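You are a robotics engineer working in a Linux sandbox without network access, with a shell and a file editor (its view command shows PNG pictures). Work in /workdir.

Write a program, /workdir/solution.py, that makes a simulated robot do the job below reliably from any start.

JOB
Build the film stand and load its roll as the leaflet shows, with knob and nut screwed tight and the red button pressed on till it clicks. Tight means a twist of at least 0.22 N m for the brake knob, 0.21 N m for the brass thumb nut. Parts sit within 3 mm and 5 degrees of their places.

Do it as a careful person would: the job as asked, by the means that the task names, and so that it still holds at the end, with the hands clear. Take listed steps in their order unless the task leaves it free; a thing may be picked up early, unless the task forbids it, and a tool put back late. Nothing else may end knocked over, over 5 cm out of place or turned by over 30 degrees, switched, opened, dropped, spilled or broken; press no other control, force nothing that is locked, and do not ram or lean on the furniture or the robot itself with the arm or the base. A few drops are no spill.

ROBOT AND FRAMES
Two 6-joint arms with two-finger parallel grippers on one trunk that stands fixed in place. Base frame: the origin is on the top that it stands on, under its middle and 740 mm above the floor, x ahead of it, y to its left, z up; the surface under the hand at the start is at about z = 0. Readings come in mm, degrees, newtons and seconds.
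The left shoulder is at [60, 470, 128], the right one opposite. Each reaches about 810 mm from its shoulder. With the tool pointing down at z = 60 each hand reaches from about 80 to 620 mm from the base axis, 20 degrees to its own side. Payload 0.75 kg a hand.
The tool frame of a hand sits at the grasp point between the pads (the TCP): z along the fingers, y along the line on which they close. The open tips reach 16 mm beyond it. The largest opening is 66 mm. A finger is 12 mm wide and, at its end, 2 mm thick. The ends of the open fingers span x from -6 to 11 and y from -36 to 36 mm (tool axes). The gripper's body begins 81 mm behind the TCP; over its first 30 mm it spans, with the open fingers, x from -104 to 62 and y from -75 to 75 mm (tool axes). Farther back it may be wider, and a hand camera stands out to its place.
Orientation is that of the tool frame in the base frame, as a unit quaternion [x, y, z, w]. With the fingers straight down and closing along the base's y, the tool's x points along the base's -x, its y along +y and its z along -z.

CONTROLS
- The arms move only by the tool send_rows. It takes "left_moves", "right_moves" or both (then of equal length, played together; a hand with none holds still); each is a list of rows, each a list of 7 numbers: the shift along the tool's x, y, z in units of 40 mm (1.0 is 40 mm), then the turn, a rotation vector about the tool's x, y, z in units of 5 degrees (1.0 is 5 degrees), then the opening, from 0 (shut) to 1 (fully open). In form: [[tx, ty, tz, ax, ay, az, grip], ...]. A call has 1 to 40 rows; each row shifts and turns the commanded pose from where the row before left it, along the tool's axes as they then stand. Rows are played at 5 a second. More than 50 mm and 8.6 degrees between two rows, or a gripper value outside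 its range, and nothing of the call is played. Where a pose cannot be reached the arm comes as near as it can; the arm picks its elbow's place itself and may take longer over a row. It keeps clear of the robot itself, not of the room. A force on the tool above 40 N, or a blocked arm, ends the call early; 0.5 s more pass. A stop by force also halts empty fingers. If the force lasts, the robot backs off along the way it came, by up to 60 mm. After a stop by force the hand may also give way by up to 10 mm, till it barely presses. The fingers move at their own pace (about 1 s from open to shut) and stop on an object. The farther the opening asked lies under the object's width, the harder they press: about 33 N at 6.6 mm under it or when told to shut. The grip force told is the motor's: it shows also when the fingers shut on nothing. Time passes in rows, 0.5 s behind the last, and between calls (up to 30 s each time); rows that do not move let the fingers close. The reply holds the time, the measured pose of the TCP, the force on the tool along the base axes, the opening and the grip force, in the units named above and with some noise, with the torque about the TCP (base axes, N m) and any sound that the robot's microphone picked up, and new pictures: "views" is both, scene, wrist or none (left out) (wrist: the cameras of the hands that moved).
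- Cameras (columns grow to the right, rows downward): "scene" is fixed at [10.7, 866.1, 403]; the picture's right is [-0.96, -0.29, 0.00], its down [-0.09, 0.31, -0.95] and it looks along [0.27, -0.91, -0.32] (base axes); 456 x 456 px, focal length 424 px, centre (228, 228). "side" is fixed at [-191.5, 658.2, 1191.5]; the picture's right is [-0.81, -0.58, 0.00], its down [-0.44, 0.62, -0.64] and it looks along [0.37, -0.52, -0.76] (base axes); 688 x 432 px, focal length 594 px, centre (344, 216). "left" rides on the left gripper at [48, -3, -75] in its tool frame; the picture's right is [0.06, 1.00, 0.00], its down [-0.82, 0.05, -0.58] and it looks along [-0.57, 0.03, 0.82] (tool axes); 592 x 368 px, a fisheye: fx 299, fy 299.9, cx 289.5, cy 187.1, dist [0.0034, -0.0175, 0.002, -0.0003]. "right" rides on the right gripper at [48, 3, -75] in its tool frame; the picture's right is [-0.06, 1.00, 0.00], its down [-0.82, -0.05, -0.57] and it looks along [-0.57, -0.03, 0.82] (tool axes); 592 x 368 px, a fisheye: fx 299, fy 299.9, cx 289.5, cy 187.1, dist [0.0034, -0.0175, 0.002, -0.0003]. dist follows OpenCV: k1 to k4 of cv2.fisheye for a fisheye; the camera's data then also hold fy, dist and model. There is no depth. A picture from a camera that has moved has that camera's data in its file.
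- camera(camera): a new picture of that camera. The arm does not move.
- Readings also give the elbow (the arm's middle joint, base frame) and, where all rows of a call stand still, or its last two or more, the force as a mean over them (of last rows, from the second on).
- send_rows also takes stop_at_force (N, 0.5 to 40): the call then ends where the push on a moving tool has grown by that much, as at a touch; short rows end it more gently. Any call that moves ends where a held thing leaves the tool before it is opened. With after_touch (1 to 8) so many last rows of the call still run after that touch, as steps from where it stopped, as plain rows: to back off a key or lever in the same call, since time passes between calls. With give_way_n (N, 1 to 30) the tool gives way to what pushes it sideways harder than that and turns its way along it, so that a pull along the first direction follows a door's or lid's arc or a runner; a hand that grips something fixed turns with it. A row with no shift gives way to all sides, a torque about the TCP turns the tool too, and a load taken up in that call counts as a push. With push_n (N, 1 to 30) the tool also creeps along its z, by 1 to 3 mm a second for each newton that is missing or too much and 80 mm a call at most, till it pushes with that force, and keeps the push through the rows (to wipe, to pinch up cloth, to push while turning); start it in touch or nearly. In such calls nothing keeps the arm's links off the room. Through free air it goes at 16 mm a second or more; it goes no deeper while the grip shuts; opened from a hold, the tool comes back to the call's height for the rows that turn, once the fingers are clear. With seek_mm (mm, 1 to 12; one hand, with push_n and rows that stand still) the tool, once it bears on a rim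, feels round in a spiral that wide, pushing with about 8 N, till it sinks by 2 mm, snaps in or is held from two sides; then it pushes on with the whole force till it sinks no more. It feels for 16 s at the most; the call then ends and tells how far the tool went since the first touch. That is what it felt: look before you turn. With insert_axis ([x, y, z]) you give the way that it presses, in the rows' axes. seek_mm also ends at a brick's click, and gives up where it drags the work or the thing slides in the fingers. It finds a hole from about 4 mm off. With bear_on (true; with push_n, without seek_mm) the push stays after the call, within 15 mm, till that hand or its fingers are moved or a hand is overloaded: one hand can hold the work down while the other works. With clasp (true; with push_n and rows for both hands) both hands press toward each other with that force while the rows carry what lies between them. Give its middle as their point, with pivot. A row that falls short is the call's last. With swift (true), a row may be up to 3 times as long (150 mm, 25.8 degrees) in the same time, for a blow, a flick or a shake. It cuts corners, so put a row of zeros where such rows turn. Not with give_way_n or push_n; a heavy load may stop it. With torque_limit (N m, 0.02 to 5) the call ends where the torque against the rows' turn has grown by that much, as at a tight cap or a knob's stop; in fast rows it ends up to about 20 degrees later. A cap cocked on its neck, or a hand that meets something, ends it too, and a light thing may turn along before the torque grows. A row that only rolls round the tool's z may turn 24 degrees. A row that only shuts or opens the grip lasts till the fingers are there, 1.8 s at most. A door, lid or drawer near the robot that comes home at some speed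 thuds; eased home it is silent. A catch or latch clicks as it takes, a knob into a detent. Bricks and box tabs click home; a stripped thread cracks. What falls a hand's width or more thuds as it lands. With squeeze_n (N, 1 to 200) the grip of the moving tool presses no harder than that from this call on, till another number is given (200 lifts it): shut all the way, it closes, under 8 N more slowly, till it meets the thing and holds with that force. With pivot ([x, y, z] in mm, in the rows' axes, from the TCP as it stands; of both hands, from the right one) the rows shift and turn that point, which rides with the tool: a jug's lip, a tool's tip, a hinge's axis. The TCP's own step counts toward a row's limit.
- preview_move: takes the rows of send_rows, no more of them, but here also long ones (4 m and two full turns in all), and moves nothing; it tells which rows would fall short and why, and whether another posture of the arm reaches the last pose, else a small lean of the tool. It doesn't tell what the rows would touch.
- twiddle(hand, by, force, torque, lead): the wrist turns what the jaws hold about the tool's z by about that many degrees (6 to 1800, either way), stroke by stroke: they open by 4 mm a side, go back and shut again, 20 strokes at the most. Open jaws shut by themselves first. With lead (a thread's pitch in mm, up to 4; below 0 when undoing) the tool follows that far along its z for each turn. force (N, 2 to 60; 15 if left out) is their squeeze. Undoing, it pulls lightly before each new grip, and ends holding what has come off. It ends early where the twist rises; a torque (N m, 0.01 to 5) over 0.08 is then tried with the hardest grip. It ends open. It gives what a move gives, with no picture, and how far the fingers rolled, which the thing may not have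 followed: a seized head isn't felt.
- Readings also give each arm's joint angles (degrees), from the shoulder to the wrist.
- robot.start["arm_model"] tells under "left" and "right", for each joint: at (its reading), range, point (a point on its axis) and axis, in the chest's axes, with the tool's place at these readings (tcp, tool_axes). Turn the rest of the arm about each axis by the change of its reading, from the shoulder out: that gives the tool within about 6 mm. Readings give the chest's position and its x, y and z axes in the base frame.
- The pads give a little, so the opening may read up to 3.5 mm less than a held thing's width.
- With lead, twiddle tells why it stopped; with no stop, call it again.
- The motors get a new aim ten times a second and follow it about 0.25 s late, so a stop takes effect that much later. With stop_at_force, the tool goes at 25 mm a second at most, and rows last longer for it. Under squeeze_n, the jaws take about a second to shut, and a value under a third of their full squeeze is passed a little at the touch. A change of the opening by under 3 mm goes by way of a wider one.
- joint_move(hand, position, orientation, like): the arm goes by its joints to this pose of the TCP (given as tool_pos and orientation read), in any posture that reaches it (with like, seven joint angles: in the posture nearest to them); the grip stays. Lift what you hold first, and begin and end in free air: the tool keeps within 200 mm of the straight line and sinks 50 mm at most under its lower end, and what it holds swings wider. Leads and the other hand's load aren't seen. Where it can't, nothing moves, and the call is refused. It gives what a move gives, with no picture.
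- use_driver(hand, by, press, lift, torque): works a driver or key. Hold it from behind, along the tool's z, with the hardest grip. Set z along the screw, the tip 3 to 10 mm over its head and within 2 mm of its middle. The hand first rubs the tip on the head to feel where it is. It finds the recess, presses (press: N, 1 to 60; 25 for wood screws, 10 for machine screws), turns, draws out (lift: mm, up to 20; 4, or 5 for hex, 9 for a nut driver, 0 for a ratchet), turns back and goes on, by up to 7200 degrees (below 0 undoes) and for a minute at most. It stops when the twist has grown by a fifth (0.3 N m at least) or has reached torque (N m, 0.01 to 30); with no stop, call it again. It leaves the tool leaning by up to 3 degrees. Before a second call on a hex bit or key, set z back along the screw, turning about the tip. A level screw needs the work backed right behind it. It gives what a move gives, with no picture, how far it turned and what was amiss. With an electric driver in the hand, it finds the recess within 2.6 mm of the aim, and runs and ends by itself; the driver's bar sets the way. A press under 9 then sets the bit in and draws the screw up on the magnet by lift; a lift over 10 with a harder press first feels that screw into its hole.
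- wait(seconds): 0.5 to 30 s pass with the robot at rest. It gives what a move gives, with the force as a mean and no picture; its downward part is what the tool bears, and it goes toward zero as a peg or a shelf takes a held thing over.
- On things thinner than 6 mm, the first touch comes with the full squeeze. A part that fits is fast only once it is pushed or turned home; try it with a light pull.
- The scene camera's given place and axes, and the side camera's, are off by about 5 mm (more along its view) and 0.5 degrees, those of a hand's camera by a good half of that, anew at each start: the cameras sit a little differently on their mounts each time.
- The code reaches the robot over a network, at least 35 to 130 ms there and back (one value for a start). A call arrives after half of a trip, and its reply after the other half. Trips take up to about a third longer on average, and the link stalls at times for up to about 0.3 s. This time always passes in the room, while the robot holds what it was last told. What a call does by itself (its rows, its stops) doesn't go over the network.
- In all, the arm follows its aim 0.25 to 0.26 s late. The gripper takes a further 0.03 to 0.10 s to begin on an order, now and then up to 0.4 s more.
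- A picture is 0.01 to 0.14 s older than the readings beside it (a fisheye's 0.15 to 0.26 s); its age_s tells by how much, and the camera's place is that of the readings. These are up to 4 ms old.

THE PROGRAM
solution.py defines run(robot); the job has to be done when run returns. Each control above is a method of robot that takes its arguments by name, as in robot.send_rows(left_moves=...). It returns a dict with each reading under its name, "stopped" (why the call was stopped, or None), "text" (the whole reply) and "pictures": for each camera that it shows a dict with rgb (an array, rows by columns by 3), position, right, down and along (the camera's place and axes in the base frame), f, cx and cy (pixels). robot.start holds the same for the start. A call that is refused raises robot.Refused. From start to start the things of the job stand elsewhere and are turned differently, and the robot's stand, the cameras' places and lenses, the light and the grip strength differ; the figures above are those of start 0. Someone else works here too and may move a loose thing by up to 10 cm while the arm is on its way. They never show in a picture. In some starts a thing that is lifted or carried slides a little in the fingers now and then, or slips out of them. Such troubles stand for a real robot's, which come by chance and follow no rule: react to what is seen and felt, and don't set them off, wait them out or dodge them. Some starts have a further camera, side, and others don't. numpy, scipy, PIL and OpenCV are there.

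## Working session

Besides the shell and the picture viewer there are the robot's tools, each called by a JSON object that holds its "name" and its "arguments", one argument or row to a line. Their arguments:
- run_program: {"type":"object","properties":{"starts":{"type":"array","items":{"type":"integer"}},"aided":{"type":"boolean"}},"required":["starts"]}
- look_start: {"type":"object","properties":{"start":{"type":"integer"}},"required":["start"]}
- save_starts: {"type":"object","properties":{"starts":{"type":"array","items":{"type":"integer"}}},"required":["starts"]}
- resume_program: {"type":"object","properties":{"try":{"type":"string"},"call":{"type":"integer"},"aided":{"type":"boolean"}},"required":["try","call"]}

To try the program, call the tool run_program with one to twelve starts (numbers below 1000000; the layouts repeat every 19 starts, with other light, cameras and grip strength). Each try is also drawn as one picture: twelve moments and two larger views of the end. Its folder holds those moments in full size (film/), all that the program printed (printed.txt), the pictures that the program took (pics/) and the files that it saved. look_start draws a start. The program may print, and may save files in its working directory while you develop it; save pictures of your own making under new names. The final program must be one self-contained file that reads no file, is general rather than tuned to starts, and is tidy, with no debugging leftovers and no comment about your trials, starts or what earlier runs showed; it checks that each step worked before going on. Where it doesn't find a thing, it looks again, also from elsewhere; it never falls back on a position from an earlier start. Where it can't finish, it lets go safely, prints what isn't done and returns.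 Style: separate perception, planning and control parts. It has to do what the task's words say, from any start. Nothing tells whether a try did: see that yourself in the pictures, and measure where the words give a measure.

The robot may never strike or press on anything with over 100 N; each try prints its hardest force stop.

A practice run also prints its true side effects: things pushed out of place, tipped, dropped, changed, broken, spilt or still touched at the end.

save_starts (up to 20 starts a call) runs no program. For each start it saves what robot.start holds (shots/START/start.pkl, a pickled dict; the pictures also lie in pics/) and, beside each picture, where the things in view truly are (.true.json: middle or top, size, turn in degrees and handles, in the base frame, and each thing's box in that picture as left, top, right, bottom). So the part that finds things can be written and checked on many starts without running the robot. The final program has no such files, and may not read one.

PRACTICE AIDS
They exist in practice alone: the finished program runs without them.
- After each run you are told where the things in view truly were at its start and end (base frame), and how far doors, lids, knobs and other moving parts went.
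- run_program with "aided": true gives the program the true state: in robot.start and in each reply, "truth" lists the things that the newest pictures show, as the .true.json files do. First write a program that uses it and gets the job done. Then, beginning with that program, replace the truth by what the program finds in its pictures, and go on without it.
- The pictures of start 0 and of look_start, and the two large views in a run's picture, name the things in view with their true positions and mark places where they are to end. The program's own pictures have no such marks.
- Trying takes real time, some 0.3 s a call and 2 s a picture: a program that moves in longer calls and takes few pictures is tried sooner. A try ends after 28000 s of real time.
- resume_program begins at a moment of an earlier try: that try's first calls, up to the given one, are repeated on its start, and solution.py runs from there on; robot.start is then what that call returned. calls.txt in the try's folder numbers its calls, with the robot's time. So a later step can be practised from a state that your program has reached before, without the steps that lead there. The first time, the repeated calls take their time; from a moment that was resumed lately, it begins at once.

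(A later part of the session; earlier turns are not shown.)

```bash
cd /workdir && cat src/b_models.py
```

```text
# ======================================================================================
# Models: solids, the parts, the stand, the arm and its gripper
# ======================================================================================

@dataclass
class Outline:
    """Points on the edges of a solid. On its silhouette, tangent x sight line points inward."""
    points: np.ndarray
    tangents: np.ndarray
    silhouette: np.ndarray

    def __len__(self):
        return len(self.points)

    def __getitem__(self, keep):
        return Outline(self.points[keep], self.tangents[keep], self.silhouette[keep])

    def moved(self, p):
        return Outline(apply(p, self.points), self.tangents @ p[:3, :3].T, self.silhouette)

    @staticmethod
    def join(outlines):
        return Outline(*(np.concatenate([getattr(o, name) for o in outlines])
                         for name in ("points", "tangents", "silhouette")))


def visible_edges(points, tangents, first, second, convex, eye):
    """Those edge points that show from the eye, given the normals of the two faces at each."""
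    sight = eye - points
    facing_first, facing_second = (first * sight).sum(1) > 0, (second * sight).sum(1) > 0
    silhouette = facing_first != facing_second
    keep = (facing_first & facing_second) | (silhouette & convex)
    side = np.where((cross(sight, tangents) * (first + second)).sum(1) > 0, -1, 1)
    return Outline(points, tangents * side[:, None], silhouette)[keep]


def spread(start, end, spacing):
    """Evenly spaced points on a line, and its direction at each."""
    start, end = np.asarray(start, float), np.asarray(end, float)
    count = max(1, round(np.linalg.norm(end - start) / spacing))
    shares = (np.arange(count) + 0.5) / count
    return start + shares[:, None] * (end - start), np.tile(unit(end - start), (count, 1))


class Lathe:
    """A turned solid, given by its (radius, height) profile from the bottom up the outside.

    Radii beyond `lobed_from` are those of a six-lobed star with grooves `groove` deep.
    """

    def __init__(self, profile, at=(0, 0), groove=0.0, lobed_from=np.inf, spacing=2.5):
        self.at = np.array([*at, 0.0])
        self.spacing, self.groove, self.lobed_from = spacing, groove, lobed_from
        corners = np.array(profile, float)
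        runs = unit(np.roll(corners, -1, 0) - corners)
        self.walls = [(a, b) for a, b in zip(corners, np.roll(corners, -1, 0))
                      if b[1] > a[1] and min(a[0], b[0]) > 0]
        self.slabs = np.array([(a[1], b[1], min(a[0], b[0]), max(a[0], b[0])) for a, b in self.walls])
        rings = [self._ring(corner, before, after)
                 for corner, before, after in zip(corners, np.roll(runs, 1, 0), runs)
                 if corner[0] > 0 and before @ after < 0.97]
        self.rings = [np.concatenate(column) for column in zip(*rings)]
        self.mantles = [self._mantle(a, b) for a, b in self.walls if b[1] - a[1] > 2.5]

    def _rim(self, radius, angles):
        """Points and outward normals of the cross-section with that (greatest) radius."""
        depth = self.groove if radius > self.lobed_from else 0.0
        reach, slope = radius - depth * (1 - np.cos(6 * angles)) / 2, -3 * depth * np.sin(6 * angles)
        outward = np.c_[np.cos(angles), np.sin(angles), 0 * angles]
        around = cross(UP, outward)
        return outward * reach[:, None], unit(outward * reach[:, None] - around * slope[:, None])

    def _ring(self, corner, before, after):
        count = max(12, round(2 * np.pi * corner[0] / self.spacing))
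        points, outward = self._rim(corner[0], np.arange(count) * 2 * np.pi / count)
        first, second = (outward * run[1] - UP * run[0] for run in (before, after))
        convex = np.full(count, before[0] * after[1] - before[1] * after[0] > 0)
        return points + UP * corner[1], cross(UP, outward), first, second, convex

    def _mantle(self, low, high):
        angles = np.radians(np.arange(0, 361, 2.0))
        (bottom, outward), (top, _) = self._rim(low[0], angles), self._rim(high[0], angles)
        count = round((high[1] - low[1]) / self.spacing)
        normals = outward * (high[1] - low[1]) - UP * (high[0] - low[0])
        return bottom + UP * low[1], top + UP * high[1], normals, (np.arange(count)[:, None] + 0.5) / count

    def outline(self, eye):
        eye = eye - self.at
        pieces = [visible_edges(*self.rings, eye)]
        for low, high, normals, shares in self.mantles:
            facing = (normals * (eye - low)).sum(1)
            for k in np.flatnonzero(facing[:-1] * facing[1:] < 0):
                rise = high[k] - low[k]
                pieces.append(Outline(low[k] + shares * rise, np.sign(facing[k]) * unit(rise) + 0 * shares,
                                      np.ones(len(shares), bool)))
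        return Outline.join(pieces).moved(pose(self.at))

    def hides(self, points, eye, margin):
        """Which points lie behind the solid, grown by the margin, as seen from the eye."""
        start, sight = points - self.at, eye - points
        low, high, inner, outer = self.slabs.T
        radius = outer if margin > 0 else inner - self.groove * (inner > self.lobed_from)
        climb = np.where(abs(sight[:, 2:]) < 1e-9, 1e-9, sight[:, 2:])
        ends = (low - margin - start[:, 2:]) / climb, (high + margin - start[:, 2:]) / climb
        enter, leave = np.maximum(np.minimum(*ends), 0), np.minimum(np.maximum(*ends), 1)
        nearest = -(start * sight)[:, :2].sum(1) / np.maximum((sight[:, :2] ** 2).sum(1), 1e-9)
        share = np.clip(nearest[:, None], enter, np.maximum(enter, leave))
        off_axis = np.hypot(start[:, :1] + share * sight[:, :1], start[:, 1:2] + share * sight[:, 1:2])
        return ((leave > enter) & (off_axis < radius + margin)).any(1)

    def gap(self, points):
        """Distance of points from the solid; its bores count as filled."""
        local = points - self.at
        low, high, _, outer = self.slabs.T
        sideways = np.hypot(local[..., :1], local[..., 1:2]) - outer
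        lengthwise = np.maximum(low - local[..., 2:], local[..., 2:] - high)
        outside = np.hypot(np.maximum(sideways, 0), np.maximum(lengthwise, 0))
        return (outside + np.minimum(np.maximum(sideways, lengthwise), 0)).min(-1)

    def skin(self):
        """Points that cover the outer walls."""
        angles = np.radians(np.arange(0, 360, 15.0))
        levels = [corner for a, b in self.walls for corner in np.linspace(a, b, 2 + int((b[1] - a[1]) / 8))]
        return np.concatenate([self._rim(r, angles)[0] + UP * z for r, z in levels]) + self.at


class Block:
    """A box between two corners, with round holes (x, y, radius) through it from the top."""

    def __init__(self, low, high, holes=(), spacing=2.5):
        self.middle, self.half = (np.add(low, high)) / 2, np.subtract(high, low) / 2
        self.spacing, pieces, axes = spacing, [], np.eye(3)
        for k, (s, t) in itertools.product(range(3), itertools.product((-1, 1), repeat=2)):
            first, second = s * axes[k - 1], t * axes[k - 2]
            middle = self.middle + (first + second) * self.half
            points, tangents = spread(middle - axes[k] * self.half, middle + axes[k] * self.half, spacing)
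            pieces.append((points, tangents, points * 0 + first, points * 0 + second))
        angles = np.radians(np.arange(0, 360, 22.5))
        outward = np.c_[np.cos(angles), np.sin(angles), 0 * angles]
        for (x, y, radius), s in itertools.product(holes, (-1, 1)):
            points = outward * radius + [x, y, self.middle[2] + s * self.half[2]]
            pieces.append((points, cross(UP, outward), outward * 0 + s * UP, outward * 0 + s * UP))
        self.edges = [np.concatenate(column) for column in zip(*pieces)]

    def outline(self, eye):
        return visible_edges(*self.edges, True, eye)

    def hides(self, points, eye, margin):
        start, sight = points - self.middle, eye - points
        sight = np.where(abs(sight) < 1e-9, 1e-9, sight)
        ends = (-self.half - margin - start) / sight, (self.half + margin - start) / sight
        return np.minimum(np.maximum(*ends).min(1), 1) > np.maximum(np.minimum(*ends).max(1), 0)

    def gap(self, points):
        beyond = abs(points - self.middle) - self.half
        return np.linalg.norm(np.maximum(beyond, 0), axis=-1) + np.minimum(beyond.max(-1), 0)

    def skin(self):
        return self.edges[0][::2]


class Slab(Block):
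    """A flat block that is known by the border of its top; where its sides look like the top, by the far border."""

    def __init__(self, low, high, spacing, sides_alike):
        super().__init__(low, high, spacing=spacing)
        self.sides_alike = sides_alike

    def outline(self, eye):
        edges = super().outline(eye)
        on_top = edges.points[:, 2] > self.middle[2] + self.half[2] - 1e-6
        edges = edges[on_top & (edges.silhouette | (not self.sides_alike))]
        return Outline(edges.points, edges.tangents, np.ones(len(edges), bool))

    def hides(self, points, eye, margin):
        return super().hides(points, eye, margin) & (margin > 0)


@dataclass(frozen=True)
class Colour:
    """Mean and spread of log red over green, log blue over green and log brightness.

    Colours are measured against the grey of the board.
    """
    mean: tuple
    spread: tuple

    def likeness(self, tints):
        off = (tints - np.float32(self.mean)) / np.float32(self.spread)
        return 1 / (1 + ((off * off).sum(-1) / 6) ** 3)


@dataclass
class Body:
    """A solid at a pose."""
    solid: object
    pose: np.ndarray
    colour: Colour = None

    def moved(self, p):
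        return Body(self.solid, p @ self.pose, self.colour)

    def outline(self, eye):
        local_eye = apply(invert(self.pose), eye)
        edges = self.solid.outline(local_eye)
        edges = edges[~self.solid.hides(edges.points, local_eye, -0.3)]
        backed = self.solid.hides(edges.points, 2 * edges.points - local_eye, -0.3)
        return Outline(edges.points, edges.tangents, edges.silhouette & ~backed).moved(self.pose)

    def hides(self, points, eye, margin):
        back = invert(self.pose)
        return self.solid.hides(apply(back, points), apply(back, eye), margin)

    def gap(self, points):
        return self.solid.gap(apply(invert(self.pose), points))

    def skin(self):
        return apply(self.pose, self.solid.skin())


def tube(bore, outer, height):
    return Lathe([(bore, 0), (outer, 0), (outer, height), (bore, height)])


def rod(at, shoulder, top):
    """A rod on the plate: 8 mm thick at its end, and 14 mm thick up to its shoulder if it has one."""
    foot = [(7, PLATE_TOP), (7, shoulder - 1), (6, shoulder), (4, shoulder)] if shoulder else [(4, PLATE_TOP)]
    return Lathe([(0, PLATE_TOP), *foot, (4, top - 1), (3, top), (0, top)], at=at)


# The stand's frame lies on the table under the middle of its plate; x points away from the robot.
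BOARD_TOP, PLATE_TOP = 12.0, 26.0
GREY = Colour((0.0, 0.0, 0.0), (0.035, 0.045, 0.4))
GREEN = Colour((-0.47, -0.28, -0.45), (0.11, 0.11, 0.4))
BOARD = Slab((-170, -330, 0), (130, 330, BOARD_TOP), 8, sides_alike=False)
PLATE = Slab((-59.7, -94.7, BOARD_TOP), (59.7, 94.7, PLATE_TOP), 4, sides_alike=True)
SPINDLE = rod((0, 40), None, 151.2)
POST = rod((0, -40), 133, 151.2)
STUD = rod((-40, -75), 52.5, 61.5)
PEG = Lathe([(0, BOARD_TOP), (6, BOARD_TOP), (6, 26), (0, 26)], at=(60, 170))
WHITE = Colour((0.05, -0.07, 0.5), (0.07, 0.08, 0.4))
LEAFLET = Slab((0, -210, -80), (300, 210, 0), 10, sides_alike=False)
LEAFLET_BEHIND_STAND = pose((145, 0, 5), about_y(-60))
MAST = Lathe([(0, 0), (62, 0), (62, 45), (45, 45), (45, 700), (0, 700)])


@dataclass(eq=False)
class Part:
    """A part in its own frame: z runs up from its underside, as it is to sit on the stand."""
    name: str
    solid: object
    colour: Colour
    place: tuple            # where the frame's origin belongs, in the stand's frame
    band: tuple             # the heights between which the pads take it
    width: float            # its width there
    reversible: bool = False
    period: float = 0.0     # it looks alike after this turn about z; 0 for any turn
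    torque: float = 0.0     # the twist at which it is tight, in N m, if it is screwed on

    def skin(self):
        return self.solid.skin()

    @property
    def height(self):
        return self.skin[:, 2].max()

    @property
    def radius(self):
        return np.linalg.norm(self.skin[:, :2], axis=1).max()

    @property
    def to_middle(self):
        return pose(UP * self.height / 2)

    def at(self, where):
        return Body(self.solid, where, self.colour)

    def middle(self, where):
        return apply(where, UP * self.height / 2)


ORANGE = Colour((0.85, -0.9, -0.2), (0.15, 0.3, 0.4))
DISC = Part("brake disc", tube(4.5, 22, 8), Colour((0.58, -0.32, -0.5), (0.07, 0.09, 0.5)),
            (0, 40, 26), (0, 8), 44, reversible=True)
COLLAR = Part("collar", tube(7.5, 12, 16), Colour((0.05, -0.07, 0.25), (0.06, 0.07, 0.5)),
              (0, -40, 26), (0, 16), 24, reversible=True)
LOWER_PLUG = Part("lower core plug",
                  Lathe([(4.5, 0), (28, 0), (28, 8), (18.7, 8), (18.7, 19), (15.5, 23), (4.5, 23)]),
                  Colour((0.01, 0.02, -1.15), (0.07, 0.07, 0.25)), (0, 40, 34), (8, 19), 37.4)
ROLL = Part("film roll",
            Lathe([(19, 0), (22, 0), (22, 2.4), (28.8, 2.4), (28.8, 77.6), (22, 77.6), (22, 80), (19, 80)]),
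            Colour((0.06, -0.04, 0.2), (0.07, 0.08, 0.4)), (0, 40, 42), (3, 77), 57.6, reversible=True)
UPPER_PLUG = Part("upper core plug",
                  Lathe([(4.4, 0), (15.5, 0), (18.7, 4), (18.7, 15), (28, 15), (28, 25), (4.4, 25)]),
                  ORANGE, (0, 40, 107), (15, 25), 56)
ROLLER = Part("guide roller", tube(7.5, 14, 88), Colour((-0.3, 0.88, -0.7), (0.18, 0.2, 0.45)),
              (0, -40, 42), (0, 88), 28, reversible=True)
BAR = Part("bridge bar", Block((-14, -58, 0), (14, 58, 10), holes=[(0, 40, 4.6), (0, -40, 4.6)]),
           Colour((0.06, -0.03, 0.2), (0.07, 0.08, 0.7)), (0, 0, 133), (0, 10), 28, reversible=True, period=180)
KNOB = Part("brake knob",
            Lathe([(4.2, 0), (9, 0), (9, 8), (22.3, 8), (22.3, 22), (0, 22)], groove=4, lobed_from=15),
            ORANGE, (0, 40, 143), (8, 22), 37, period=60, torque=0.22)
NUT = Part("brass thumb nut", Lathe([(4.2, 0), (8, 0), (8, 5), (14.7, 5), (14.7, 16), (4.2, 16)]),
           Colour((0.33, -0.95, -0.6), (0.1, 0.2, 0.55)), (0, -40, 143), (5, 16), 29.4, torque=0.21)
BUTTON = Part("red button", Lathe([(4, 0), (11, 0), (11, 14), (8, 15.5), (4, 16.6), (0, 17)]),
              Colour((1.35, -0.11, -0.7), (0.2, 0.1, 0.45)), (-40, -75, 52.5), (0, 14), 22)
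PARTS = (DISC, COLLAR, LOWER_PLUG, ROLL, UPPER_PLUG, ROLLER, BAR, KNOB, NUT, BUTTON)
SLIDING_PARTS = (DISC, COLLAR, LOWER_PLUG, UPPER_PLUG)


@dataclass
class Load:
    """A part in the fingers: its pose in the tool's frame, and its width between the pads."""
    part: Part
    pose: np.ndarray
    width: float

    def body(self, tool):
        return self.part.at(tool @ self.pose)

    def tool_for(self, where):
        return where @ invert(self.pose)

    def opening(self, play):
        return min(FULL_OPENING, round(self.width + 2 * play))


def read_pose(reading, hand):
    return pose(reading[f"{hand}_tool_pos"], Rotation.from_quat(reading[f"{hand}_orientation"]).as_matrix())


class Arm:
    """The kinematics of one arm. Joint angles are counted as those of the right arm."""
    UPPER_ARM, FOREARM, HAND = np.array([59.55, 0, 300]), 300.0, 199.7
    LOW, HIGH = np.array([-170, -100, 20, -165, 12, -168]), np.array([170, 68, 165, 165, 122, 168])

    def __init__(self, hand, start):
        self.hand = hand
        self.shoulder = np.add(start["chest position"], start["arm_model"][hand]["point"][1]).round()
        self.signs = np.array([-1, 1, 1, -1, 1, -1]) if hand == "left" else np.ones(6)

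    def joints_of(self, reading):
        """The joint angles in a reading; from the tool's pose where it tells them, which it does more finely."""
        coarse = np.delete(reading[f"{self.hand}_joint angles"], 2) * self.signs
        fine = self.inverse(read_pose(reading, self.hand))
        return fine if fine is not None and abs(fine - coarse).max() < 1.5 else coarse

    def as_read(self, joints):
        return np.insert(joints * self.signs, 2, 0).tolist()

    def links(self, q):
        """Poses of the upper arm, the forearm, the wrist and the tool."""
        upper = pose(self.shoulder, about_z(q[0]) @ about_y(q[1]))
        fore = upper @ pose(self.UPPER_ARM, about_y(q[2]))
        wrist = fore @ pose(UP * self.FOREARM, about_z(q[3]) @ about_y(q[4]))
        return upper, fore, wrist, wrist @ pose(UP * self.HAND, about_z(q[5]))

    def forward(self, q):
        return self.links(q)[3]

    def inverse(self, tool):
        """Joint angles for a tool pose, elbow up; None if it is out of reach."""
        wrist = tool[:3, 3] - tool[:3, 2] * self.HAND - self.shoulder
        a, b = np.linalg.norm(self.UPPER_ARM), self.FOREARM
        cosine = (wrist @ wrist - a * a - b * b) / (2 * a * b)
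        if abs(cosine) > 1:
            return None
        bend, crank = np.arccos(cosine), np.arctan2(self.UPPER_ARM[0], self.UPPER_ARM[2])
        lean = np.arctan2(np.hypot(*wrist[:2]), wrist[2]) - np.arctan2(b * np.sin(bend), a + b * cosine)
        q = np.degrees([np.arctan2(wrist[1], wrist[0]), lean - crank, bend + crank])
        m = (about_z(q[0]) @ about_y(q[1] + q[2])).T @ tool[:3, :3]
        return np.r_[q, np.degrees([np.arctan2(m[1, 2], m[0, 2]), np.arccos(np.clip(m[2, 2], -1, 1)),
                                    np.arctan2(m[2, 1], -m[2, 0])])]

    def allows(self, q):
        return q is not None and bool(((q > self.LOW) & (q < self.HIGH)).all())

    def weight_torques(self, q):
        """Torque of the arm's own weight about each joint, in N m."""
        upper, fore, wrist, tool = self.links(q)
        masses = [(1, 0.8, apply(upper, (20, 0, 206))), (2, 0.32, apply(fore, (0, 0, 105))),
                  (3, 0.41, apply(fore, (0, 0, 251))), (4, 0.12, apply(wrist, (0, 0, 45))),
                  (5, 0.6, apply(tool, (-12, 0, -90)))]
        joints = [(upper, UP), (upper, upper[:3, 1]), (fore, fore[:3, 1]),
                  (wrist, fore[:3, 2]), (wrist, wrist[:3, 1]), (wrist, tool[:3, 2])]
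        torques = np.zeros(6)
        for j, (link, axis) in enumerate(joints):
            x, y, _ = sum(mass * (centre - link[:3, 3]) for carrier, mass, centre in masses if carrier >= j)
            torques[j] = 9.81e-3 * (x * axis[1] - y * axis[0])
        return torques


# The gripper in its tool frame. A finger's y is counted outward from its pad.
FULL_OPENING, FINGER_TIP = 66.0, 16.5
FINGERS_DOWN = np.diag([-1.0, 1.0, -1.0])
FINGER_BORDER = np.array([(-26.9, 7.5, -52.7), (-1.4, 0.33, 16.9), (11.15, 0.35, 16.85),
                          (9.5, 1.73, 14.2), (20.0, 25.45, -39.1)])
FINGER_SECTIONS = np.array([(-81, -28, 32, 42), (-45, -28, 32, 42), (-26, -17, 17.5, 20), (-12, -12, 15.5, 13),
                            (0, -7, 14, 7.7), (FINGER_TIP, -1.5, 11, 2)])
HOUSING = [((-62, -75, -111), (62, 75, -81)), ((34, -22, -100), (66, 22, -68)),
           ((-104, -25, -125), (-62, 25, -81)), ((-60, -45, -200), (45, 45, -111))]


def finger_section(z):
    """Least x, greatest x and thickness of a finger at that z."""
    return [np.interp(z, FINGER_SECTIONS[:, 0], FINGER_SECTIONS[:, k]) for k in (1, 2, 3)]


def box_surface(low, high, spacing):
    """Points on the faces of a box; on its border, if it is flat."""
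    ticks = [np.linspace(a, b, 1 + int(np.ceil((b - a) / spacing))) for a, b in zip(low, high)]
    points = np.stack(np.meshgrid(*ticks), -1).reshape(-1, 3)
    return points[(((points == low) | (points == high)) & np.less(low, high)).any(1)]


@functools.cache
def gripper_surface(opening):
    """Points on the gripper, and the room that each has to keep: the more, the farther from the tips."""
    layers = []
    for z in (FINGER_TIP, 12, 6, 0, -6, -12, -19, -26, -35, -45, -57, -69):
        back, front, thickness = finger_section(z)
        layers.append(box_surface((back, opening / 2, z), (front, opening / 2 + thickness, z), 6.5 - z / 12))
    finger = np.concatenate(layers)
    points = np.concatenate([finger, finger * [1, -1, 1], *(box_surface(*box, 14 if box[0][2] > -150 else 24)
                                                            for box in HOUSING)])
    return points, 1 + 0.055 * (FINGER_TIP - points[:, 2])
```

```bash
cd /workdir && cat src/c_percept.py
```

```text
# ======================================================================================
# Perception
# ======================================================================================

class Lens:
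    """The fisheye of a hand camera."""
    FIELD = 61.0

    def __init__(self, picture):
        self.focal = np.array([picture["f"], picture["fy"]], float)
        self.centre = np.array([picture["cx"], picture["cy"]], float)
        self.dist = np.array(picture["dist"], float)
        self.size = np.array(picture["rgb"].shape[1::-1])
        columns, rows = np.meshgrid(np.arange(self.size[0]), np.arange(self.size[1]))
        self.sight = self.rays(np.dstack([columns, rows]))
        self.field = self.sight[..., 2] > np.cos(np.radians(self.FIELD))

    def _stretch(self, angle):
        a, k = angle * angle, self.dist
        return 1 + a * (k[0] + a * (k[1] + a * (k[2] + a * k[3])))

    def pixels(self, points):
        off_axis = np.maximum(np.hypot(points[..., 0], points[..., 1]), 1e-9)
        angle = np.minimum(np.arctan2(off_axis, points[..., 2]), 1.6)
        return points[..., :2] * (angle * self._stretch(angle) / off_axis)[..., None] * self.focal + self.centre

    def rays(self, pixels):
        flat = (np.asarray(pixels, float) - self.centre) / self.focal
        radius = np.maximum(np.hypot(flat[..., 0], flat[..., 1]), 1e-9)
        angle = radius
        for _ in range(6):
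            angle = radius / self._stretch(angle)
        return np.concatenate([flat * (np.sin(angle) / radius)[..., None], np.cos(angle)[..., None]], -1)


def tints_of(colours):
    """Colours as log red over green, log blue over green and log brightness."""
    logs = np.log(colours + np.float32(0.08))
    return logs @ np.float32([[1, 0, 1 / 3], [-1, -1, 1 / 3], [0, 1, 1 / 3]])


class View:
    """A picture, balanced so that the board is white, and the camera's pose for it."""
    CONTRAST = np.float32([[1 / 3, 1 / 3, 1 / 3], [0.9, -0.9, 0], [0.45, 0.45, -0.9]]).T

    def __init__(self, lens, rgb, grey, camera_pose, blind):
        self.lens, self.rgb, self.pose, self.blind, self.registered = lens, rgb, camera_pose, blind, False
        self.balance(grey)

    def balance(self, grey):
        self.colours = cv2.GaussianBlur(self.rgb.astype(np.float32), (0, 0), 0.7) / np.float32(grey)
        slopes = (self.colours[::4, 2::4] - self.colours[::4, :-2:4]) @ self.CONTRAST / 2
        self.grain = float(np.median(np.linalg.norm(slopes, axis=-1)))

    @property
    def eye(self):
        return self.pose[:3, 3]

    def pixels(self, points):
        return self.lens.pixels((points - self.eye) @ self.pose[:3, :3])

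    def rays(self, pixels):
        return self.lens.rays(pixels) @ self.pose[:3, :3].T

    def shows(self, pixels):
        spots = pixels.round().astype(int)
        held_in = np.clip(spots, 2, self.lens.size - 3)
        return (spots == held_in).all(-1) & ~self.blind[held_in[..., 1], held_in[..., 0]]

    def without(self, bodies):
        """The view with the silhouettes of known bodies blanked out."""
        mask = np.uint8(self.blind)
        for body in bodies:
            edges = body.outline(self.eye)
            edges = edges[edges.silhouette & self.shows(self.pixels(edges.points))]
            ends = [self.pixels(edges.points + k * body.solid.spacing / 2 * edges.tangents) for k in (-1, 1)]
            cv2.polylines(mask, list(np.stack(ends, 1).round().astype(np.int32)), False, 1, 4)
        view = copy.copy(self)
        view.blind = mask > 0
        return view

    def sample(self, pixels):
        pixels = pixels.astype(np.float32)
        return cv2.remap(self.colours, pixels[..., 0], pixels[..., 1], cv2.INTER_LINEAR,
                         borderMode=cv2.BORDER_REPLICATE)

    def edges_across(self, pixels, normals, reach, colour, silhouette):
        """Offsets and weights of the picture's edges along lines through the pixels.

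        On a silhouette, an edge counts the more the better its inner side shows the colour.
        """
        offsets = np.arange(-reach - 3, reach + 4)
        lines = pixels[:, None] + normals[:, None] * offsets[:, None]
        aside = 1.3 * normals[:, None, ::-1] * [1, -1]
        before, middle, after = (self.sample(lines + k * aside) for k in (-1, 0, 1))
        profile = (before + middle + after) / 3
        slope = np.linalg.norm((profile[:, 3:-1] - profile[:, 1:-3]) @ self.CONTRAST, axis=-1) / 2
        askew = np.linalg.norm((after - before)[:, 3:-3] @ self.CONTRAST, axis=-1) / 2.6
        low, peak, high = slope[:, :-2], slope[:, 1:-1], slope[:, 2:]
        strength = np.maximum(peak - askew - self.grain, 0) / (profile[:, 3:-3].mean(-1) + 0.4)
        weights = strength / (strength + 0.012) * ((peak >= low) & (peak > high)) * self.shows(lines[:, 3:-3])
        if colour:
            like = colour.likeness(tints_of(profile))
            fitting = like[:, 6:] * (1 - 0.6 * like[:, :-6])
            weights *= np.where(silhouette[:, None], 0.12 + 0.88 * fitting, 0.7)
        return offsets[3:-3] + np.clip(0.5 * (low - high) / np.minimum(low - 2 * peak + high, -1e-9), -1, 1), weights


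@dataclass
class Fit:
    """Where the edges put a frame, how sure that is, and how well the edges agree."""
    pose: np.ndarray
    covariance: np.ndarray
    support: float
    count: int


def edge_matches(body, view, frame, reach, screens, inner_edges):
    """For the body's visible outline: how it moves across itself with the frame, and the edges near it."""
    edges = body.outline(view.eye)
    if not inner_edges:
        edges = edges[edges.silhouette]
    edges = edges[view.shows(view.pixels(edges.points))]
    for screen in screens:
        edges = edges[~screen.hides(edges.points, view.eye, 1.0)]
    if not len(edges):
        return None
    pixels = view.pixels(edges.points)
    slopes = np.stack([view.pixels(edges.points + 0.1 * axis) - pixels for axis in frame[:3, :3].T], -1) * 10
    along = unit(np.einsum("nij,nj->ni", slopes, edges.tangents @ frame[:3, :3]))
    normals = along[:, ::-1] * [1, -1]
    shift = np.einsum("ni,nij->nj", normals, slopes)
    motion = np.c_[shift, np.radians(cross(apply(invert(frame), edges.points), shift))]
    return (motion, edges.silhouette, *view.edges_across(pixels, normals, reach, body.colour, edges.silhouette))


def fit_edges(bodies, views, frame, covariance, first_blur, screens=()):
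    """Move the bodies, as one with the frame, onto the edges in the views.

    The covariance is that of the frame's pose before, in its own axes. Edges are first matched
    loosely (first_blur, in pixels), then ever more closely. Screens stay put and hide what is behind.
    """
    blurs, last_blur = [first_blur], 0.8 if len(views) == 1 else 1.3
    while blurs[-1] > last_blur:
        blurs.append(max(0.45 * blurs[-1], last_blur))
    prior, current = np.linalg.inv(covariance), frame
    for blur in blurs:
        moved = [body.moved(current @ invert(frame)) for body in bodies]
        matches = [edge_matches(body, view, current, int(2 * blur + 2), [*screens, *moved[:k], *moved[k + 1:]], blur < 3)
                   for view in views for k, body in enumerate(moved)]
        if not any(matches):
            return Fit(frame, covariance, 0.0, 0)
        motion, silhouette, offsets, weights = (np.concatenate(column) for column in zip(*filter(None, matches)))
        so_far, change = difference(frame, current), np.zeros(6)
        for _ in range(8):
            near = weights * np.exp(-0.5 * ((offsets - (motion @ change)[:, None]) / blur) ** 2)
            total = near.sum(1)
            weighted = motion.T / (total + 0.15) / (1.7 * blur) ** 2
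            information = prior + (weighted * total) @ motion
            change = np.linalg.solve(information, weighted @ (near * offsets).sum(1) - prior @ so_far)
        current = current @ step(change)
    support = np.average(np.minimum(near.max(1) / 0.5, 1), weights=np.where(silhouette, 1, 0.35))
    return Fit(current, np.linalg.inv(information), float(support), len(motion))


def spreads(*values):
    """Covariance of independent errors."""
    return np.diag(np.square(np.concatenate([np.atleast_1d(v) for v in values]).astype(float)))


class Strip:
    """Some straight edges, all of them silhouettes."""

    def __init__(self, lines):
        points, tangents = (np.concatenate(column) for column in zip(*(spread(a, b, 2.0) for a, b in lines)))
        self.edges = Outline(points, tangents, np.ones(len(points), bool))

    def outline(self, _eye):
        return self.edges

    def hides(self, points, _eye, _margin):
        return np.zeros(len(points), bool)


class HandCamera:
    """A hand camera: its lens, its pose on the tool and what the fingers hide of its picture."""
    FINGER_COLOUR = Colour((0.03, -0.04, -1.0), (0.1, 0.1, 0.25))

    def __init__(self, hand, start):
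        picture = start["pictures"][hand]
        self.lens = Lens(picture)
        axes = Rotation.from_matrix(np.transpose([picture["right"], picture["down"], picture["along"]]))
        self.mount = invert(read_pose(start, hand)) @ pose(picture["position"], axes.as_matrix())
        self.grey = np.array([0.86, 1.0, 1.1]) * np.median(picture["rgb"][..., 1])

    def find_mount(self, rgb, opening):
        """Correct the camera's pose on the tool by where the fingers show."""
        lines = []
        for side in (-1, 1):
            back, heel, tip, outer, knuckle = FINGER_BORDER * [1, side, 1] + [0, side * opening / 2, 0]
            for a, b, first, last in ((back, heel, 0.15, 0.97), (heel, tip, 0.1, 0.9), (outer, knuckle, 0.03, 0.6)):
                lines.append((a + (b - a) * first, a + (b - a) * last)[::-side])
        fingers = Body(Strip(lines), np.eye(4), self.FINGER_COLOUR)
        view = View(self.lens, rgb, self.grey, self.mount, ~self.lens.field)
        fits = []
        for shift in itertools.product((-3.5, 0, 3.5), (-2.5, 2.5), (-4, 4)):
            start = pose(shift)
            fits.append(fit_edges([fingers.moved(start)], [view], start, spreads([3] * 3, [0.25] * 3), 8))
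        best = max(fits, key=lambda fit: fit.support)
        if best.support > 0.6:
            self.mount = invert(best.pose) @ self.mount
        return best.support

    def blind_spots(self, opening):
        mask = np.uint8(~self.lens.field)
        width, height = self.lens.size
        border = np.array([(-34, 9, -72), *FINGER_BORDER[1:4], (18.5, 22.5, -32), (24, 45, -36)])
        for side in (-1, 1):
            corners = border * [1, side, 1] + [0, side * opening / 2, 0]
            points = np.concatenate([np.linspace(a, b, 6) for a, b in zip(corners, corners[1:])])
            line = self.lens.pixels(apply(invert(self.mount), points))
            far = width / 2 + side * width
            polygon = np.vstack([line, (far, line[-1, 1]), (far, 2 * height), (line[0, 0], 2 * height)])
            cv2.fillPoly(mask, [polygon.round().astype(np.int32)], 1)
        return cv2.dilate(mask, np.ones((7, 7), np.uint8)) > 0

    def view(self, rgb, tool, opening):
        return View(self.lens, rgb, self.grey, tool @ self.mount, self.blind_spots(opening))


class Calibration:
    """Where a hand truly is for given readings of its motors: a Kalman filter fed by pictures.

    Its state: shift of the arm (3), joint offsets (6), bending under weight (2), tilt of the
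    camera (3) and an error of the tool's pose that holds only near the present posture (6).
    """
    LOCAL = spreads([0.9] * 3, [0.15] * 3)

    def __init__(self, arm, shift=8.0, yaw=1.5):
        self.arm, self.state, self.posture = arm, np.zeros(20), None
        self.state[9:11] = 0.05, 0.1
        self.covariance = spreads([shift, shift, 2], [yaw, 1.5, 1.5, 2.5, 2.5, 2.5], [0.12, 0.25], [0.35] * 3, [0] * 6)

    def _bending(self, joints, x):
        return x[3:9] + np.r_[0, x[9:11], 0, 0, 0] * self.arm.weight_torques(joints)

    @staticmethod
    def _at_tool(x):
        return step(x[14:] + np.r_[0, 0, 0, x[11:14]])

    def true_pose(self, joints, x=None):
        x = self.state if x is None else x
        return shifted(self.arm.forward(joints + self._bending(joints, x)), x[:3]) @ self._at_tool(x)

    def joints_for(self, tool):
        """The readings at which the tool truly has that pose; None if it is out of reach."""
        bent = self.arm.inverse(shifted(tool @ invert(self._at_tool(self.state)), -self.state[:3]))
        return None if bent is None else bent - self._bending(bent, self.state)

    def shift_tool(self, joints, shift):
        """Take the likeliest errors that move what the camera sees on the table by the shift."""
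        tool = self.true_pose(joints)
        eye = apply(tool, (48, 0, -75))
        sight = tool[:3, :3] @ (-0.57, 0, 0.82)
        spot = apply(invert(tool), eye - sight * eye[2] / sight[2])
        slopes = np.transpose([(apply(self.true_pose(joints, self.state + 0.01 * e), spot) - apply(tool, spot)) * 100
                               for e in np.eye(20)])
        self.state = self.state + self.covariance @ slopes.T @ np.linalg.solve(slopes @ self.covariance @ slopes.T, shift)

    def predict(self, joints):
        """The true pose at new readings, and its covariance in the tool's axes."""
        moved = np.inf if self.posture is None else np.linalg.norm((joints - self.posture) * [1, 1, 1, 0.5, 0.5, 0.3])
        self.posture, kept = joints, np.exp(-moved / 25)
        fading = np.r_[np.ones(14), np.full(6, kept)]
        self.state, self.covariance = self.state * fading, self.covariance * np.outer(fading, fading)
        self.covariance[14:, 14:] += (1 - kept ** 2) * self.LOCAL
        tool = self.true_pose(joints)
        self.slopes = np.transpose([difference(tool, self.true_pose(joints, self.state + 0.01 * e)) * 100
                                    for e in np.eye(20)])
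        self.expected = tool, self.slopes @ self.covariance @ self.slopes.T + spreads([0.25] * 3, [0.06] * 3)
        return self.expected

    def correct(self, tool, covariance):
        """Take in the pose that a picture gave, starting from the last prediction."""
        expected, before = self.expected
        gain = self.covariance @ self.slopes.T @ np.linalg.inv(before)
        self.state = self.state + gain @ difference(expected, tool)
        self.covariance = self.covariance - gain @ (before - covariance) @ gain.T
```

```bash
cd /workdir && cat src/d_scene.py
```

```text
@dataclass
class Sighting:
    """A part's pose as the pictures show it."""
    pose: np.ndarray
    support: float
    count: int
    level: bool

    @property
    def evidence(self):
        return self.count * (self.support - 0.55)


class Scene:
    """What is known of the room: the stand, the leaflet, and each part, loose or mounted."""

    def __init__(self, stand):
        self.stand, self.leaflet = stand, stand @ LEAFLET_BEHIND_STAND
        self.loose, self.mounted = {}, {}

    def place_of(self, part):
        return self.stand @ pose(part.place)

    def base(self):
        return [Body(BOARD, self.stand, GREY), Body(PLATE, self.stand, GREEN)]

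    def rods(self):
        return [Body(solid, self.stand) for solid in (SPINDLE, POST, STUD)]

    def furniture(self):
        return [Body(PEG, self.stand), Body(LEAFLET, self.leaflet, WHITE), Body(MAST, np.eye(4))]

    def parts(self, but=None):
        return [part.at(where) for part, where in {**self.loose, **self.mounted}.items() if part is not but]

    def bodies(self, but=None):
        return self.base() + self.rods() + self.furniture() + self.parts(but)

    def ground(self, points):
        """Height of the table, the board or the plate under the points."""
        flat = abs(apply(invert(self.stand), points)[..., None, :2] - [BOARD.middle[:2], PLATE.middle[:2]])
        return ((flat < [BOARD.half[:2], PLATE.half[:2]]).all(-1) * [BOARD_TOP, PLATE_TOP]).max(-1)

    def settled(self, part, where):
        """The pose moved up or down until the part rests on the ground."""
        points = apply(where, part.skin)
        return raised(where, (self.ground(points) - points[:, 2]).max())

    def is_work_area(self, point):
        along, across, _ = apply(invert(self.leaflet), point)
        under_leaflet = abs(across) < 210 and apply(invert(self.stand), point)[0] > 150
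        return 20 < point[0] < 720 and abs(point[1]) < 560 and np.hypot(*point[:2]) > 60 and not under_leaflet


def register(view, tool, covariance, scene, held=()):
    """The tool's true pose, by the stand's edges in the view; None if they do not tell it."""
    deviation = np.sqrt(np.diag(covariance))
    blur = float(np.clip(deviation[:3].max() + 3 * deviation[3:].max(), 2.5, 20))
    landmarks = scene.base() + [part.at(where) for part, where in scene.mounted.items() if not part.period]
    screens = [*held, *scene.furniture(), *(part.at(where) for part, where in scene.loose.items()),
               *(part.at(where) for part, where in scene.mounted.items() if part.period)]
    fit = fit_edges(landmarks + (scene.rods() if blur < 5 else []), [view], tool, covariance, blur, screens)
    if fit.count < 25 or fit.support < 0.5:
        return None
    return Fit(tool @ invert(fit.pose) @ tool, fit.covariance, fit.support, fit.count)


def board_colour(view, scene):
    """The colour of the board in the picture; None if too little of it shows."""
    grid = np.mgrid[-160:121:8, -320:321:8, 12:13].reshape(3, -1).T
    pixels = view.pixels(apply(scene.stand, grid[PLATE.gap(grid) > 20]))
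    columns, rows = pixels[view.shows(pixels)].round().astype(int).T
    return np.median(view.rgb[rows, columns], axis=0) if len(rows) > 600 else None


def find_stand(view):
    """The rough pose of the stand, from the green of its plate; None if it does not show."""
    cell, (width, length) = 4.0, 2 * PLATE.half[:2]
    xs, ys = np.meshgrid(np.arange(100, 660, cell), np.arange(-360, 360, cell), indexing="ij")
    pixels = view.pixels(np.dstack([xs, ys, np.full(xs.shape, PLATE_TOP)]))
    green = np.float32(np.where(view.shows(pixels), 2 * GREEN.likeness(tints_of(view.sample(pixels))) - 1, 0))
    offsets = np.moveaxis(np.mgrid[-34:35, -34:35, :1][..., 0], 0, -1) * cell
    best = (0.35, None)
    for yaw in range(-88, 92, 4):
        outside = (abs(offsets @ about_z(yaw))[..., :2] - (width / 2, length / 2)).max(-1)
        kernel = np.float32((outside < 0) - 0.7 * ((outside > 4) & (outside < 20))) / (outside < 0).sum()
        match = cv2.filter2D(green, -1, kernel, borderType=cv2.BORDER_CONSTANT)
        spot = np.unravel_index(match.argmax(), match.shape)
        if match[spot] > best[0]:
            best = match[spot], pose((xs[spot], ys[spot], 0), about_z(yaw))
    return best[1]


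def resting_turns(part, upright_only):
    """The ways in which the part may be turned as it lies about."""
    spins = np.arange(0, part.period, 10) if part is BAR else [0, 20, 40] if part.period else [0]
    upright = [about_z(spin) for spin in spins]
    if upright_only:
        return upright
    if part is BAR:
        return [about_z(yaw) @ about_y(tilt) for yaw in range(0, 180, 10) for tilt in (0, 30, -30, 90)]
    tilts = (25, 55, 90) if part.reversible else (25, 55, 90, 125, 155)
    return (upright + [r @ about_y(180) for r in upright if not part.reversible]
            + [about_z(yaw) @ about_y(tilt) @ about_z(part.period / 2) for tilt in tilts
               for yaw in range(0, 360, 20 if tilt == 90 else 30) if not (part.reversible and tilt == 90 and yaw >= 180)])


class Finder:
    """Searches views for loose parts: templates of their edges give guesses, which are then fitted."""
    TILE, BINS, MARGIN = 48, 8, 200

    def __init__(self, views, scene):
        known = [*scene.base(), Body(LEAFLET, scene.leaflet), *scene.parts()]
        self.views, self.scene = [view.without(known) for view in views], scene
        self.edges = [self._edge_maps(view) for view in self.views]

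    def _edge_maps(self, view):
        """Strength and direction (as a bin) of the picture's edges."""
        contrast = view.colours @ View.CONTRAST
        dx, dy = (cv2.Sobel(contrast, cv2.CV_32F, k, 1 - k) / 8 for k in (1, 0))
        xx, xy, yy = (dx * dx).sum(-1), (dx * dy).sum(-1), (dy * dy).sum(-1)
        strength = np.maximum(np.sqrt(np.hypot(xx - yy, 2 * xy)) - 1.5 * view.grain, 0) / (contrast[..., 0] + 0.4)
        strength = np.float32(strength / (strength + 0.02) * ~view.blind)
        return strength, np.arctan2(2 * xy, xx - yy) / 2 / np.pi * self.BINS

    def _guesses(self, part, view, strength, direction, turns):
        like = cv2.dilate(part.colour.likeness(tints_of(view.colours)), np.ones((7, 7)))
        strength, half = strength * like, self.TILE // 2
        maps = [cv2.dilate(np.float32(strength * (abs((direction - k + 4) % self.BINS - 4) < 0.9)), np.ones((4, 4)))
                for k in range(self.BINS)]
        maps = np.pad(np.uint8(np.where(view.blind, 0.3, maps) * 100), ((0, 0), *[(self.MARGIN + half,) * 2] * 2))
        windows = np.lib.stride_tricks.sliding_window_view(maps, (self.TILE, self.TILE), (1, 2))
        for tile in itertools.product(*(range(half, size, self.TILE) for size in view.lens.size)):
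            middle = self._over_ground(view, tile, part.height / 2)
            if middle is None:
                continue
            size = view.lens.focal[0] * max(part.radius, part.height / 2) / np.linalg.norm(middle - view.eye)
            low, high = np.maximum(np.subtract(tile, half + int(size)), 0), np.add(tile, half + int(size))
            if strength[low[1]:high[1], low[0]:high[0]].sum() < 3 * size:
                continue
            for rotation in turns:
                edges = part.at(pose(middle, rotation) @ invert(part.to_middle)).outline(view.eye)
                edges = edges[::1 + len(edges) // 70]
                pixels = view.pixels(edges.points)
                along = view.pixels(edges.points + 0.1 * edges.tangents) - pixels
                bins = np.round(np.arctan2(along[:, 0], -along[:, 1]) / np.pi * self.BINS).astype(int) % self.BINS
                columns, rows = np.clip(pixels.round().astype(int) + self.MARGIN, 0, view.lens.size + 2 * self.MARGIN).T
                scores = windows[bins, rows, columns].mean(0) / 100
                row, column = np.unravel_index(scores.argmax(), scores.shape)
                lift = -apply(pose(rotation=rotation), part.skin - UP * part.height / 2)[:, 2].min()
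                found = self._over_ground(view, np.add(tile, (column - half, row - half)), lift)
                if scores[row, column] > 0.25 and found is not None and self.scene.is_work_area(found):
                    yield scores[row, column], pose(found, rotation)

    def _over_ground(self, view, pixel, lift):
        """The point on a pixel's ray that lies so high over the ground; None if that is far away."""
        ray, ground = view.rays(np.array(pixel, float)), BOARD_TOP / 2
        for _ in range(2):
            reach = (view.eye[2] - ground - lift) / max(-ray[2], 1e-3)
            point = view.eye + ray * reach
            ground = self.scene.ground(point)
        return point if 40 < reach < 560 else None

    def find(self, part, upright_only):
        """The best sighting of the part; None if there is no good one."""
        turns = resting_turns(part, upright_only)
        guesses = [guess for view, maps in zip(self.views, self.edges) for guess in self._guesses(part, view, *maps, turns)]
        chosen = []
        for _, middle in sorted(guesses, key=lambda guess: -guess[0]):
            near = [other for other in chosen if distance(other, middle) < 14]
            if len(near) < 5 and all(np.linalg.norm(difference(other, middle)[3:]) > 12 for other in near):
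                chosen.append(middle)
            if len(chosen) == (8 if upright_only else 16):
                break
        sightings = [sight(part, middle @ invert(part.to_middle), self.views, self.scene, 6, 12) for middle in chosen]
        return max((s for s in sightings if s.support > 0.62), key=lambda s: s.evidence, default=None)


def fit_part(part, where, views, shift, tilt, spin, screens):
    """Fit a part near a pose, given how far off that may be (shift: along the base axes)."""
    frame = pose(part.middle(where))
    axis = where[:3, 2:3]
    covariance = spreads(np.broadcast_to(shift, 3), [tilt] * 3)
    covariance[3:, 3:] += ((spin if part.period else 0.01) ** 2 - tilt ** 2) * axis @ axis.T
    views = [view for view in views if np.linalg.norm(view.eye - frame[:3, 3]) < 560] or views
    nearest = min(np.linalg.norm(view.eye - frame[:3, 3]) for view in views)
    blur = float(np.clip(300 * (np.max(shift) + np.radians(tilt) * part.radius / 2) / nearest, 2, 9))
    fit = fit_edges([part.at(where)], views, frame, covariance, blur, screens)
    return Fit(fit.pose @ invert(frame) @ where, fit.covariance, fit.support, fit.count)


def sight(part, where, views, scene, shift, tilt):
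    """Fit a loose part near a pose. It has to rest on the ground, and is taken as level if it can be."""
    screens = scene.rods() + scene.furniture() + scene.parts(but=part)
    fit = fit_part(part, where, views, shift, tilt, 12, screens)
    axis, eye = fit.pose[:3, 2], min((view.eye for view in views), key=lambda e: np.linalg.norm(e - where[:3, 3]))
    hovering = fit.pose[2, 3] - scene.settled(part, fit.pose)[2, 3]
    sighting = Sighting(fit.pose, fit.support * (1 if abs(hovering) < 4 else 0.85 if -7 < hovering < 25 else 0.5),
                        fit.count, False)
    if abs(axis[2]) > np.cos(np.radians(15)):
        level = turned_about(fit.pose, part.middle(fit.pose), swing(axis, UP * np.sign(axis[2])))
        ray = part.middle(level) - eye
        level = shifted(level, ray / ray[2] * (scene.settled(part, level)[2, 3] - level[2, 3]))
        fit = fit_part(part, level, views, (2, 2, 0.7), 0.3, 5, screens)
        over_an_edge = np.ptp(scene.ground(apply(fit.pose, part.skin))) > 0
        if fit.support > sighting.support - (0.02 if over_an_edge else 0.1):
            sighting = Sighting(fit.pose, fit.support, fit.count, True)
    if part.reversible and sighting.pose[2, 2] < 0:
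        sighting.pose = sighting.pose @ pose(UP * part.height, about_y(180))
    return sighting


def find_parts(parts, views, scene):
    """Put those of the parts that the views show into the scene: the plain upright ones first."""
    for upright_only, needed in ((True, 0.76), (False, 0.62)):
        finder = Finder(views, scene)
        found = {part: finder.find(part, upright_only) for part in parts if part not in scene.loose}
        for part in sorted(filter(found.get, found), key=lambda part: -found[part].support):
            middle = part.middle(found[part].pose)
            if found[part].support > needed and all(body.gap(middle) > 0 for body in scene.parts()):
                scene.loose[part] = found[part].pose


@dataclass
class Shot:
    """A hand camera's picture, with the readings that go with it."""
    side: str
    rgb: np.ndarray
    joints: np.ndarray
    opening: float


class Vision:
    """Turns the hand cameras' shots into views whose poses are true to the stand."""

    def __init__(self, start):
        self.arms = {side: Arm(side, start) for side in HANDS}
        self.cameras = {side: HandCamera(side, start) for side in HANDS}
        self.calibrations = {side: Calibration(self.arms[side]) for side in HANDS}

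    def tool_in(self, shot):
        return self.calibrations[shot.side].true_pose(shot.joints)

    def view(self, shot):
        return self.cameras[shot.side].view(shot.rgb, self.tool_in(shot), shot.opening)

    def see(self, shot, scene, load=None):
        """The view of a new shot, whose landmarks first correct the calibration."""
        calibration = self.calibrations[shot.side]
        tool, covariance = calibration.predict(shot.joints)
        view = self.view(shot)
        fit = register(view, tool, covariance, scene, [load.body(tool)] if load else [])
        if fit:
            calibration.correct(fit.pose, fit.covariance)
            view.pose = self.tool_in(shot) @ self.cameras[shot.side].mount
        view.registered = fit is not None
        return view

    def stand_in(self, shot):
        return find_stand(self.view(shot))

    def _calibrate(self, shots, scene, shift, yaw):
        """Calibrate both arms afresh by their shots. The first shot of each has to show the stand."""
        views = []
        for side in HANDS:
            own = [shot for shot in shots if shot.side == side]
            self.calibrations[side] = Calibration(self.arms[side], shift, yaw)
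            off = scene.stand[:3, 3] - self.stand_in(own[0])[:3, 3]
            self.calibrations[side].shift_tool(own[0].joints, off)
            views += [self.see(shot, scene) for shot in own]
            greys = [board_colour(view, scene) for view in views[-len(own):] if view.registered]
            if not any(grey is not None for grey in greys):
                raise Trouble(f"the {side} camera does not make out the stand")
            self.cameras[side].grey = np.median([grey for grey in greys if grey is not None], axis=0)
        return views

    def first_scene(self, shots):
        """The stand and the leaflet from shots of both hands, and the views of those shots."""
        rough = self.stand_in(shots[0])
        self._calibrate(shots, Scene(rough), shift=30, yaw=4)
        true, seen = zip(*((c.arm.shoulder, c.arm.shoulder + c.state[:3] * [1, 1, 0]) for c in self.calibrations.values()))
        back = pose(np.mean(true, 0), swing(seen[0] - seen[1], true[0] - true[1])) @ pose(-np.mean(seen, 0))
        scene = Scene(back @ rough)
        views = self._calibrate(shots, scene, shift=8, yaw=1.5)
        leaflet = fit_edges([Body(LEAFLET, scene.leaflet, WHITE)], views, scene.leaflet, spreads([6, 20, 3], [1, 1, 2]), 20)
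        scene.leaflet = leaflet.pose
        return scene, views


def fit_load(load, view, tool, screens):
    """The load as the view shows it in the fingers, which keep it midway between them, and the fit's support."""
    frame = tool @ pose(load.part.middle(load.pose))
    covariance = spreads([2.5, 0.6, 2.5], [0.8, 5, 0.8])
    if not load.part.period:
        axis = load.pose[:3, 2]
        across = np.eye(3) - 0.999 * np.outer(axis, axis)
        covariance[3:, 3:] = across @ covariance[3:, 3:] @ across
    fit = fit_edges([load.body(tool)], [view], frame, covariance, 9, screens)
    return replace(load, pose=invert(tool) @ fit.pose @ invert(frame) @ tool @ load.pose), fit.support
```

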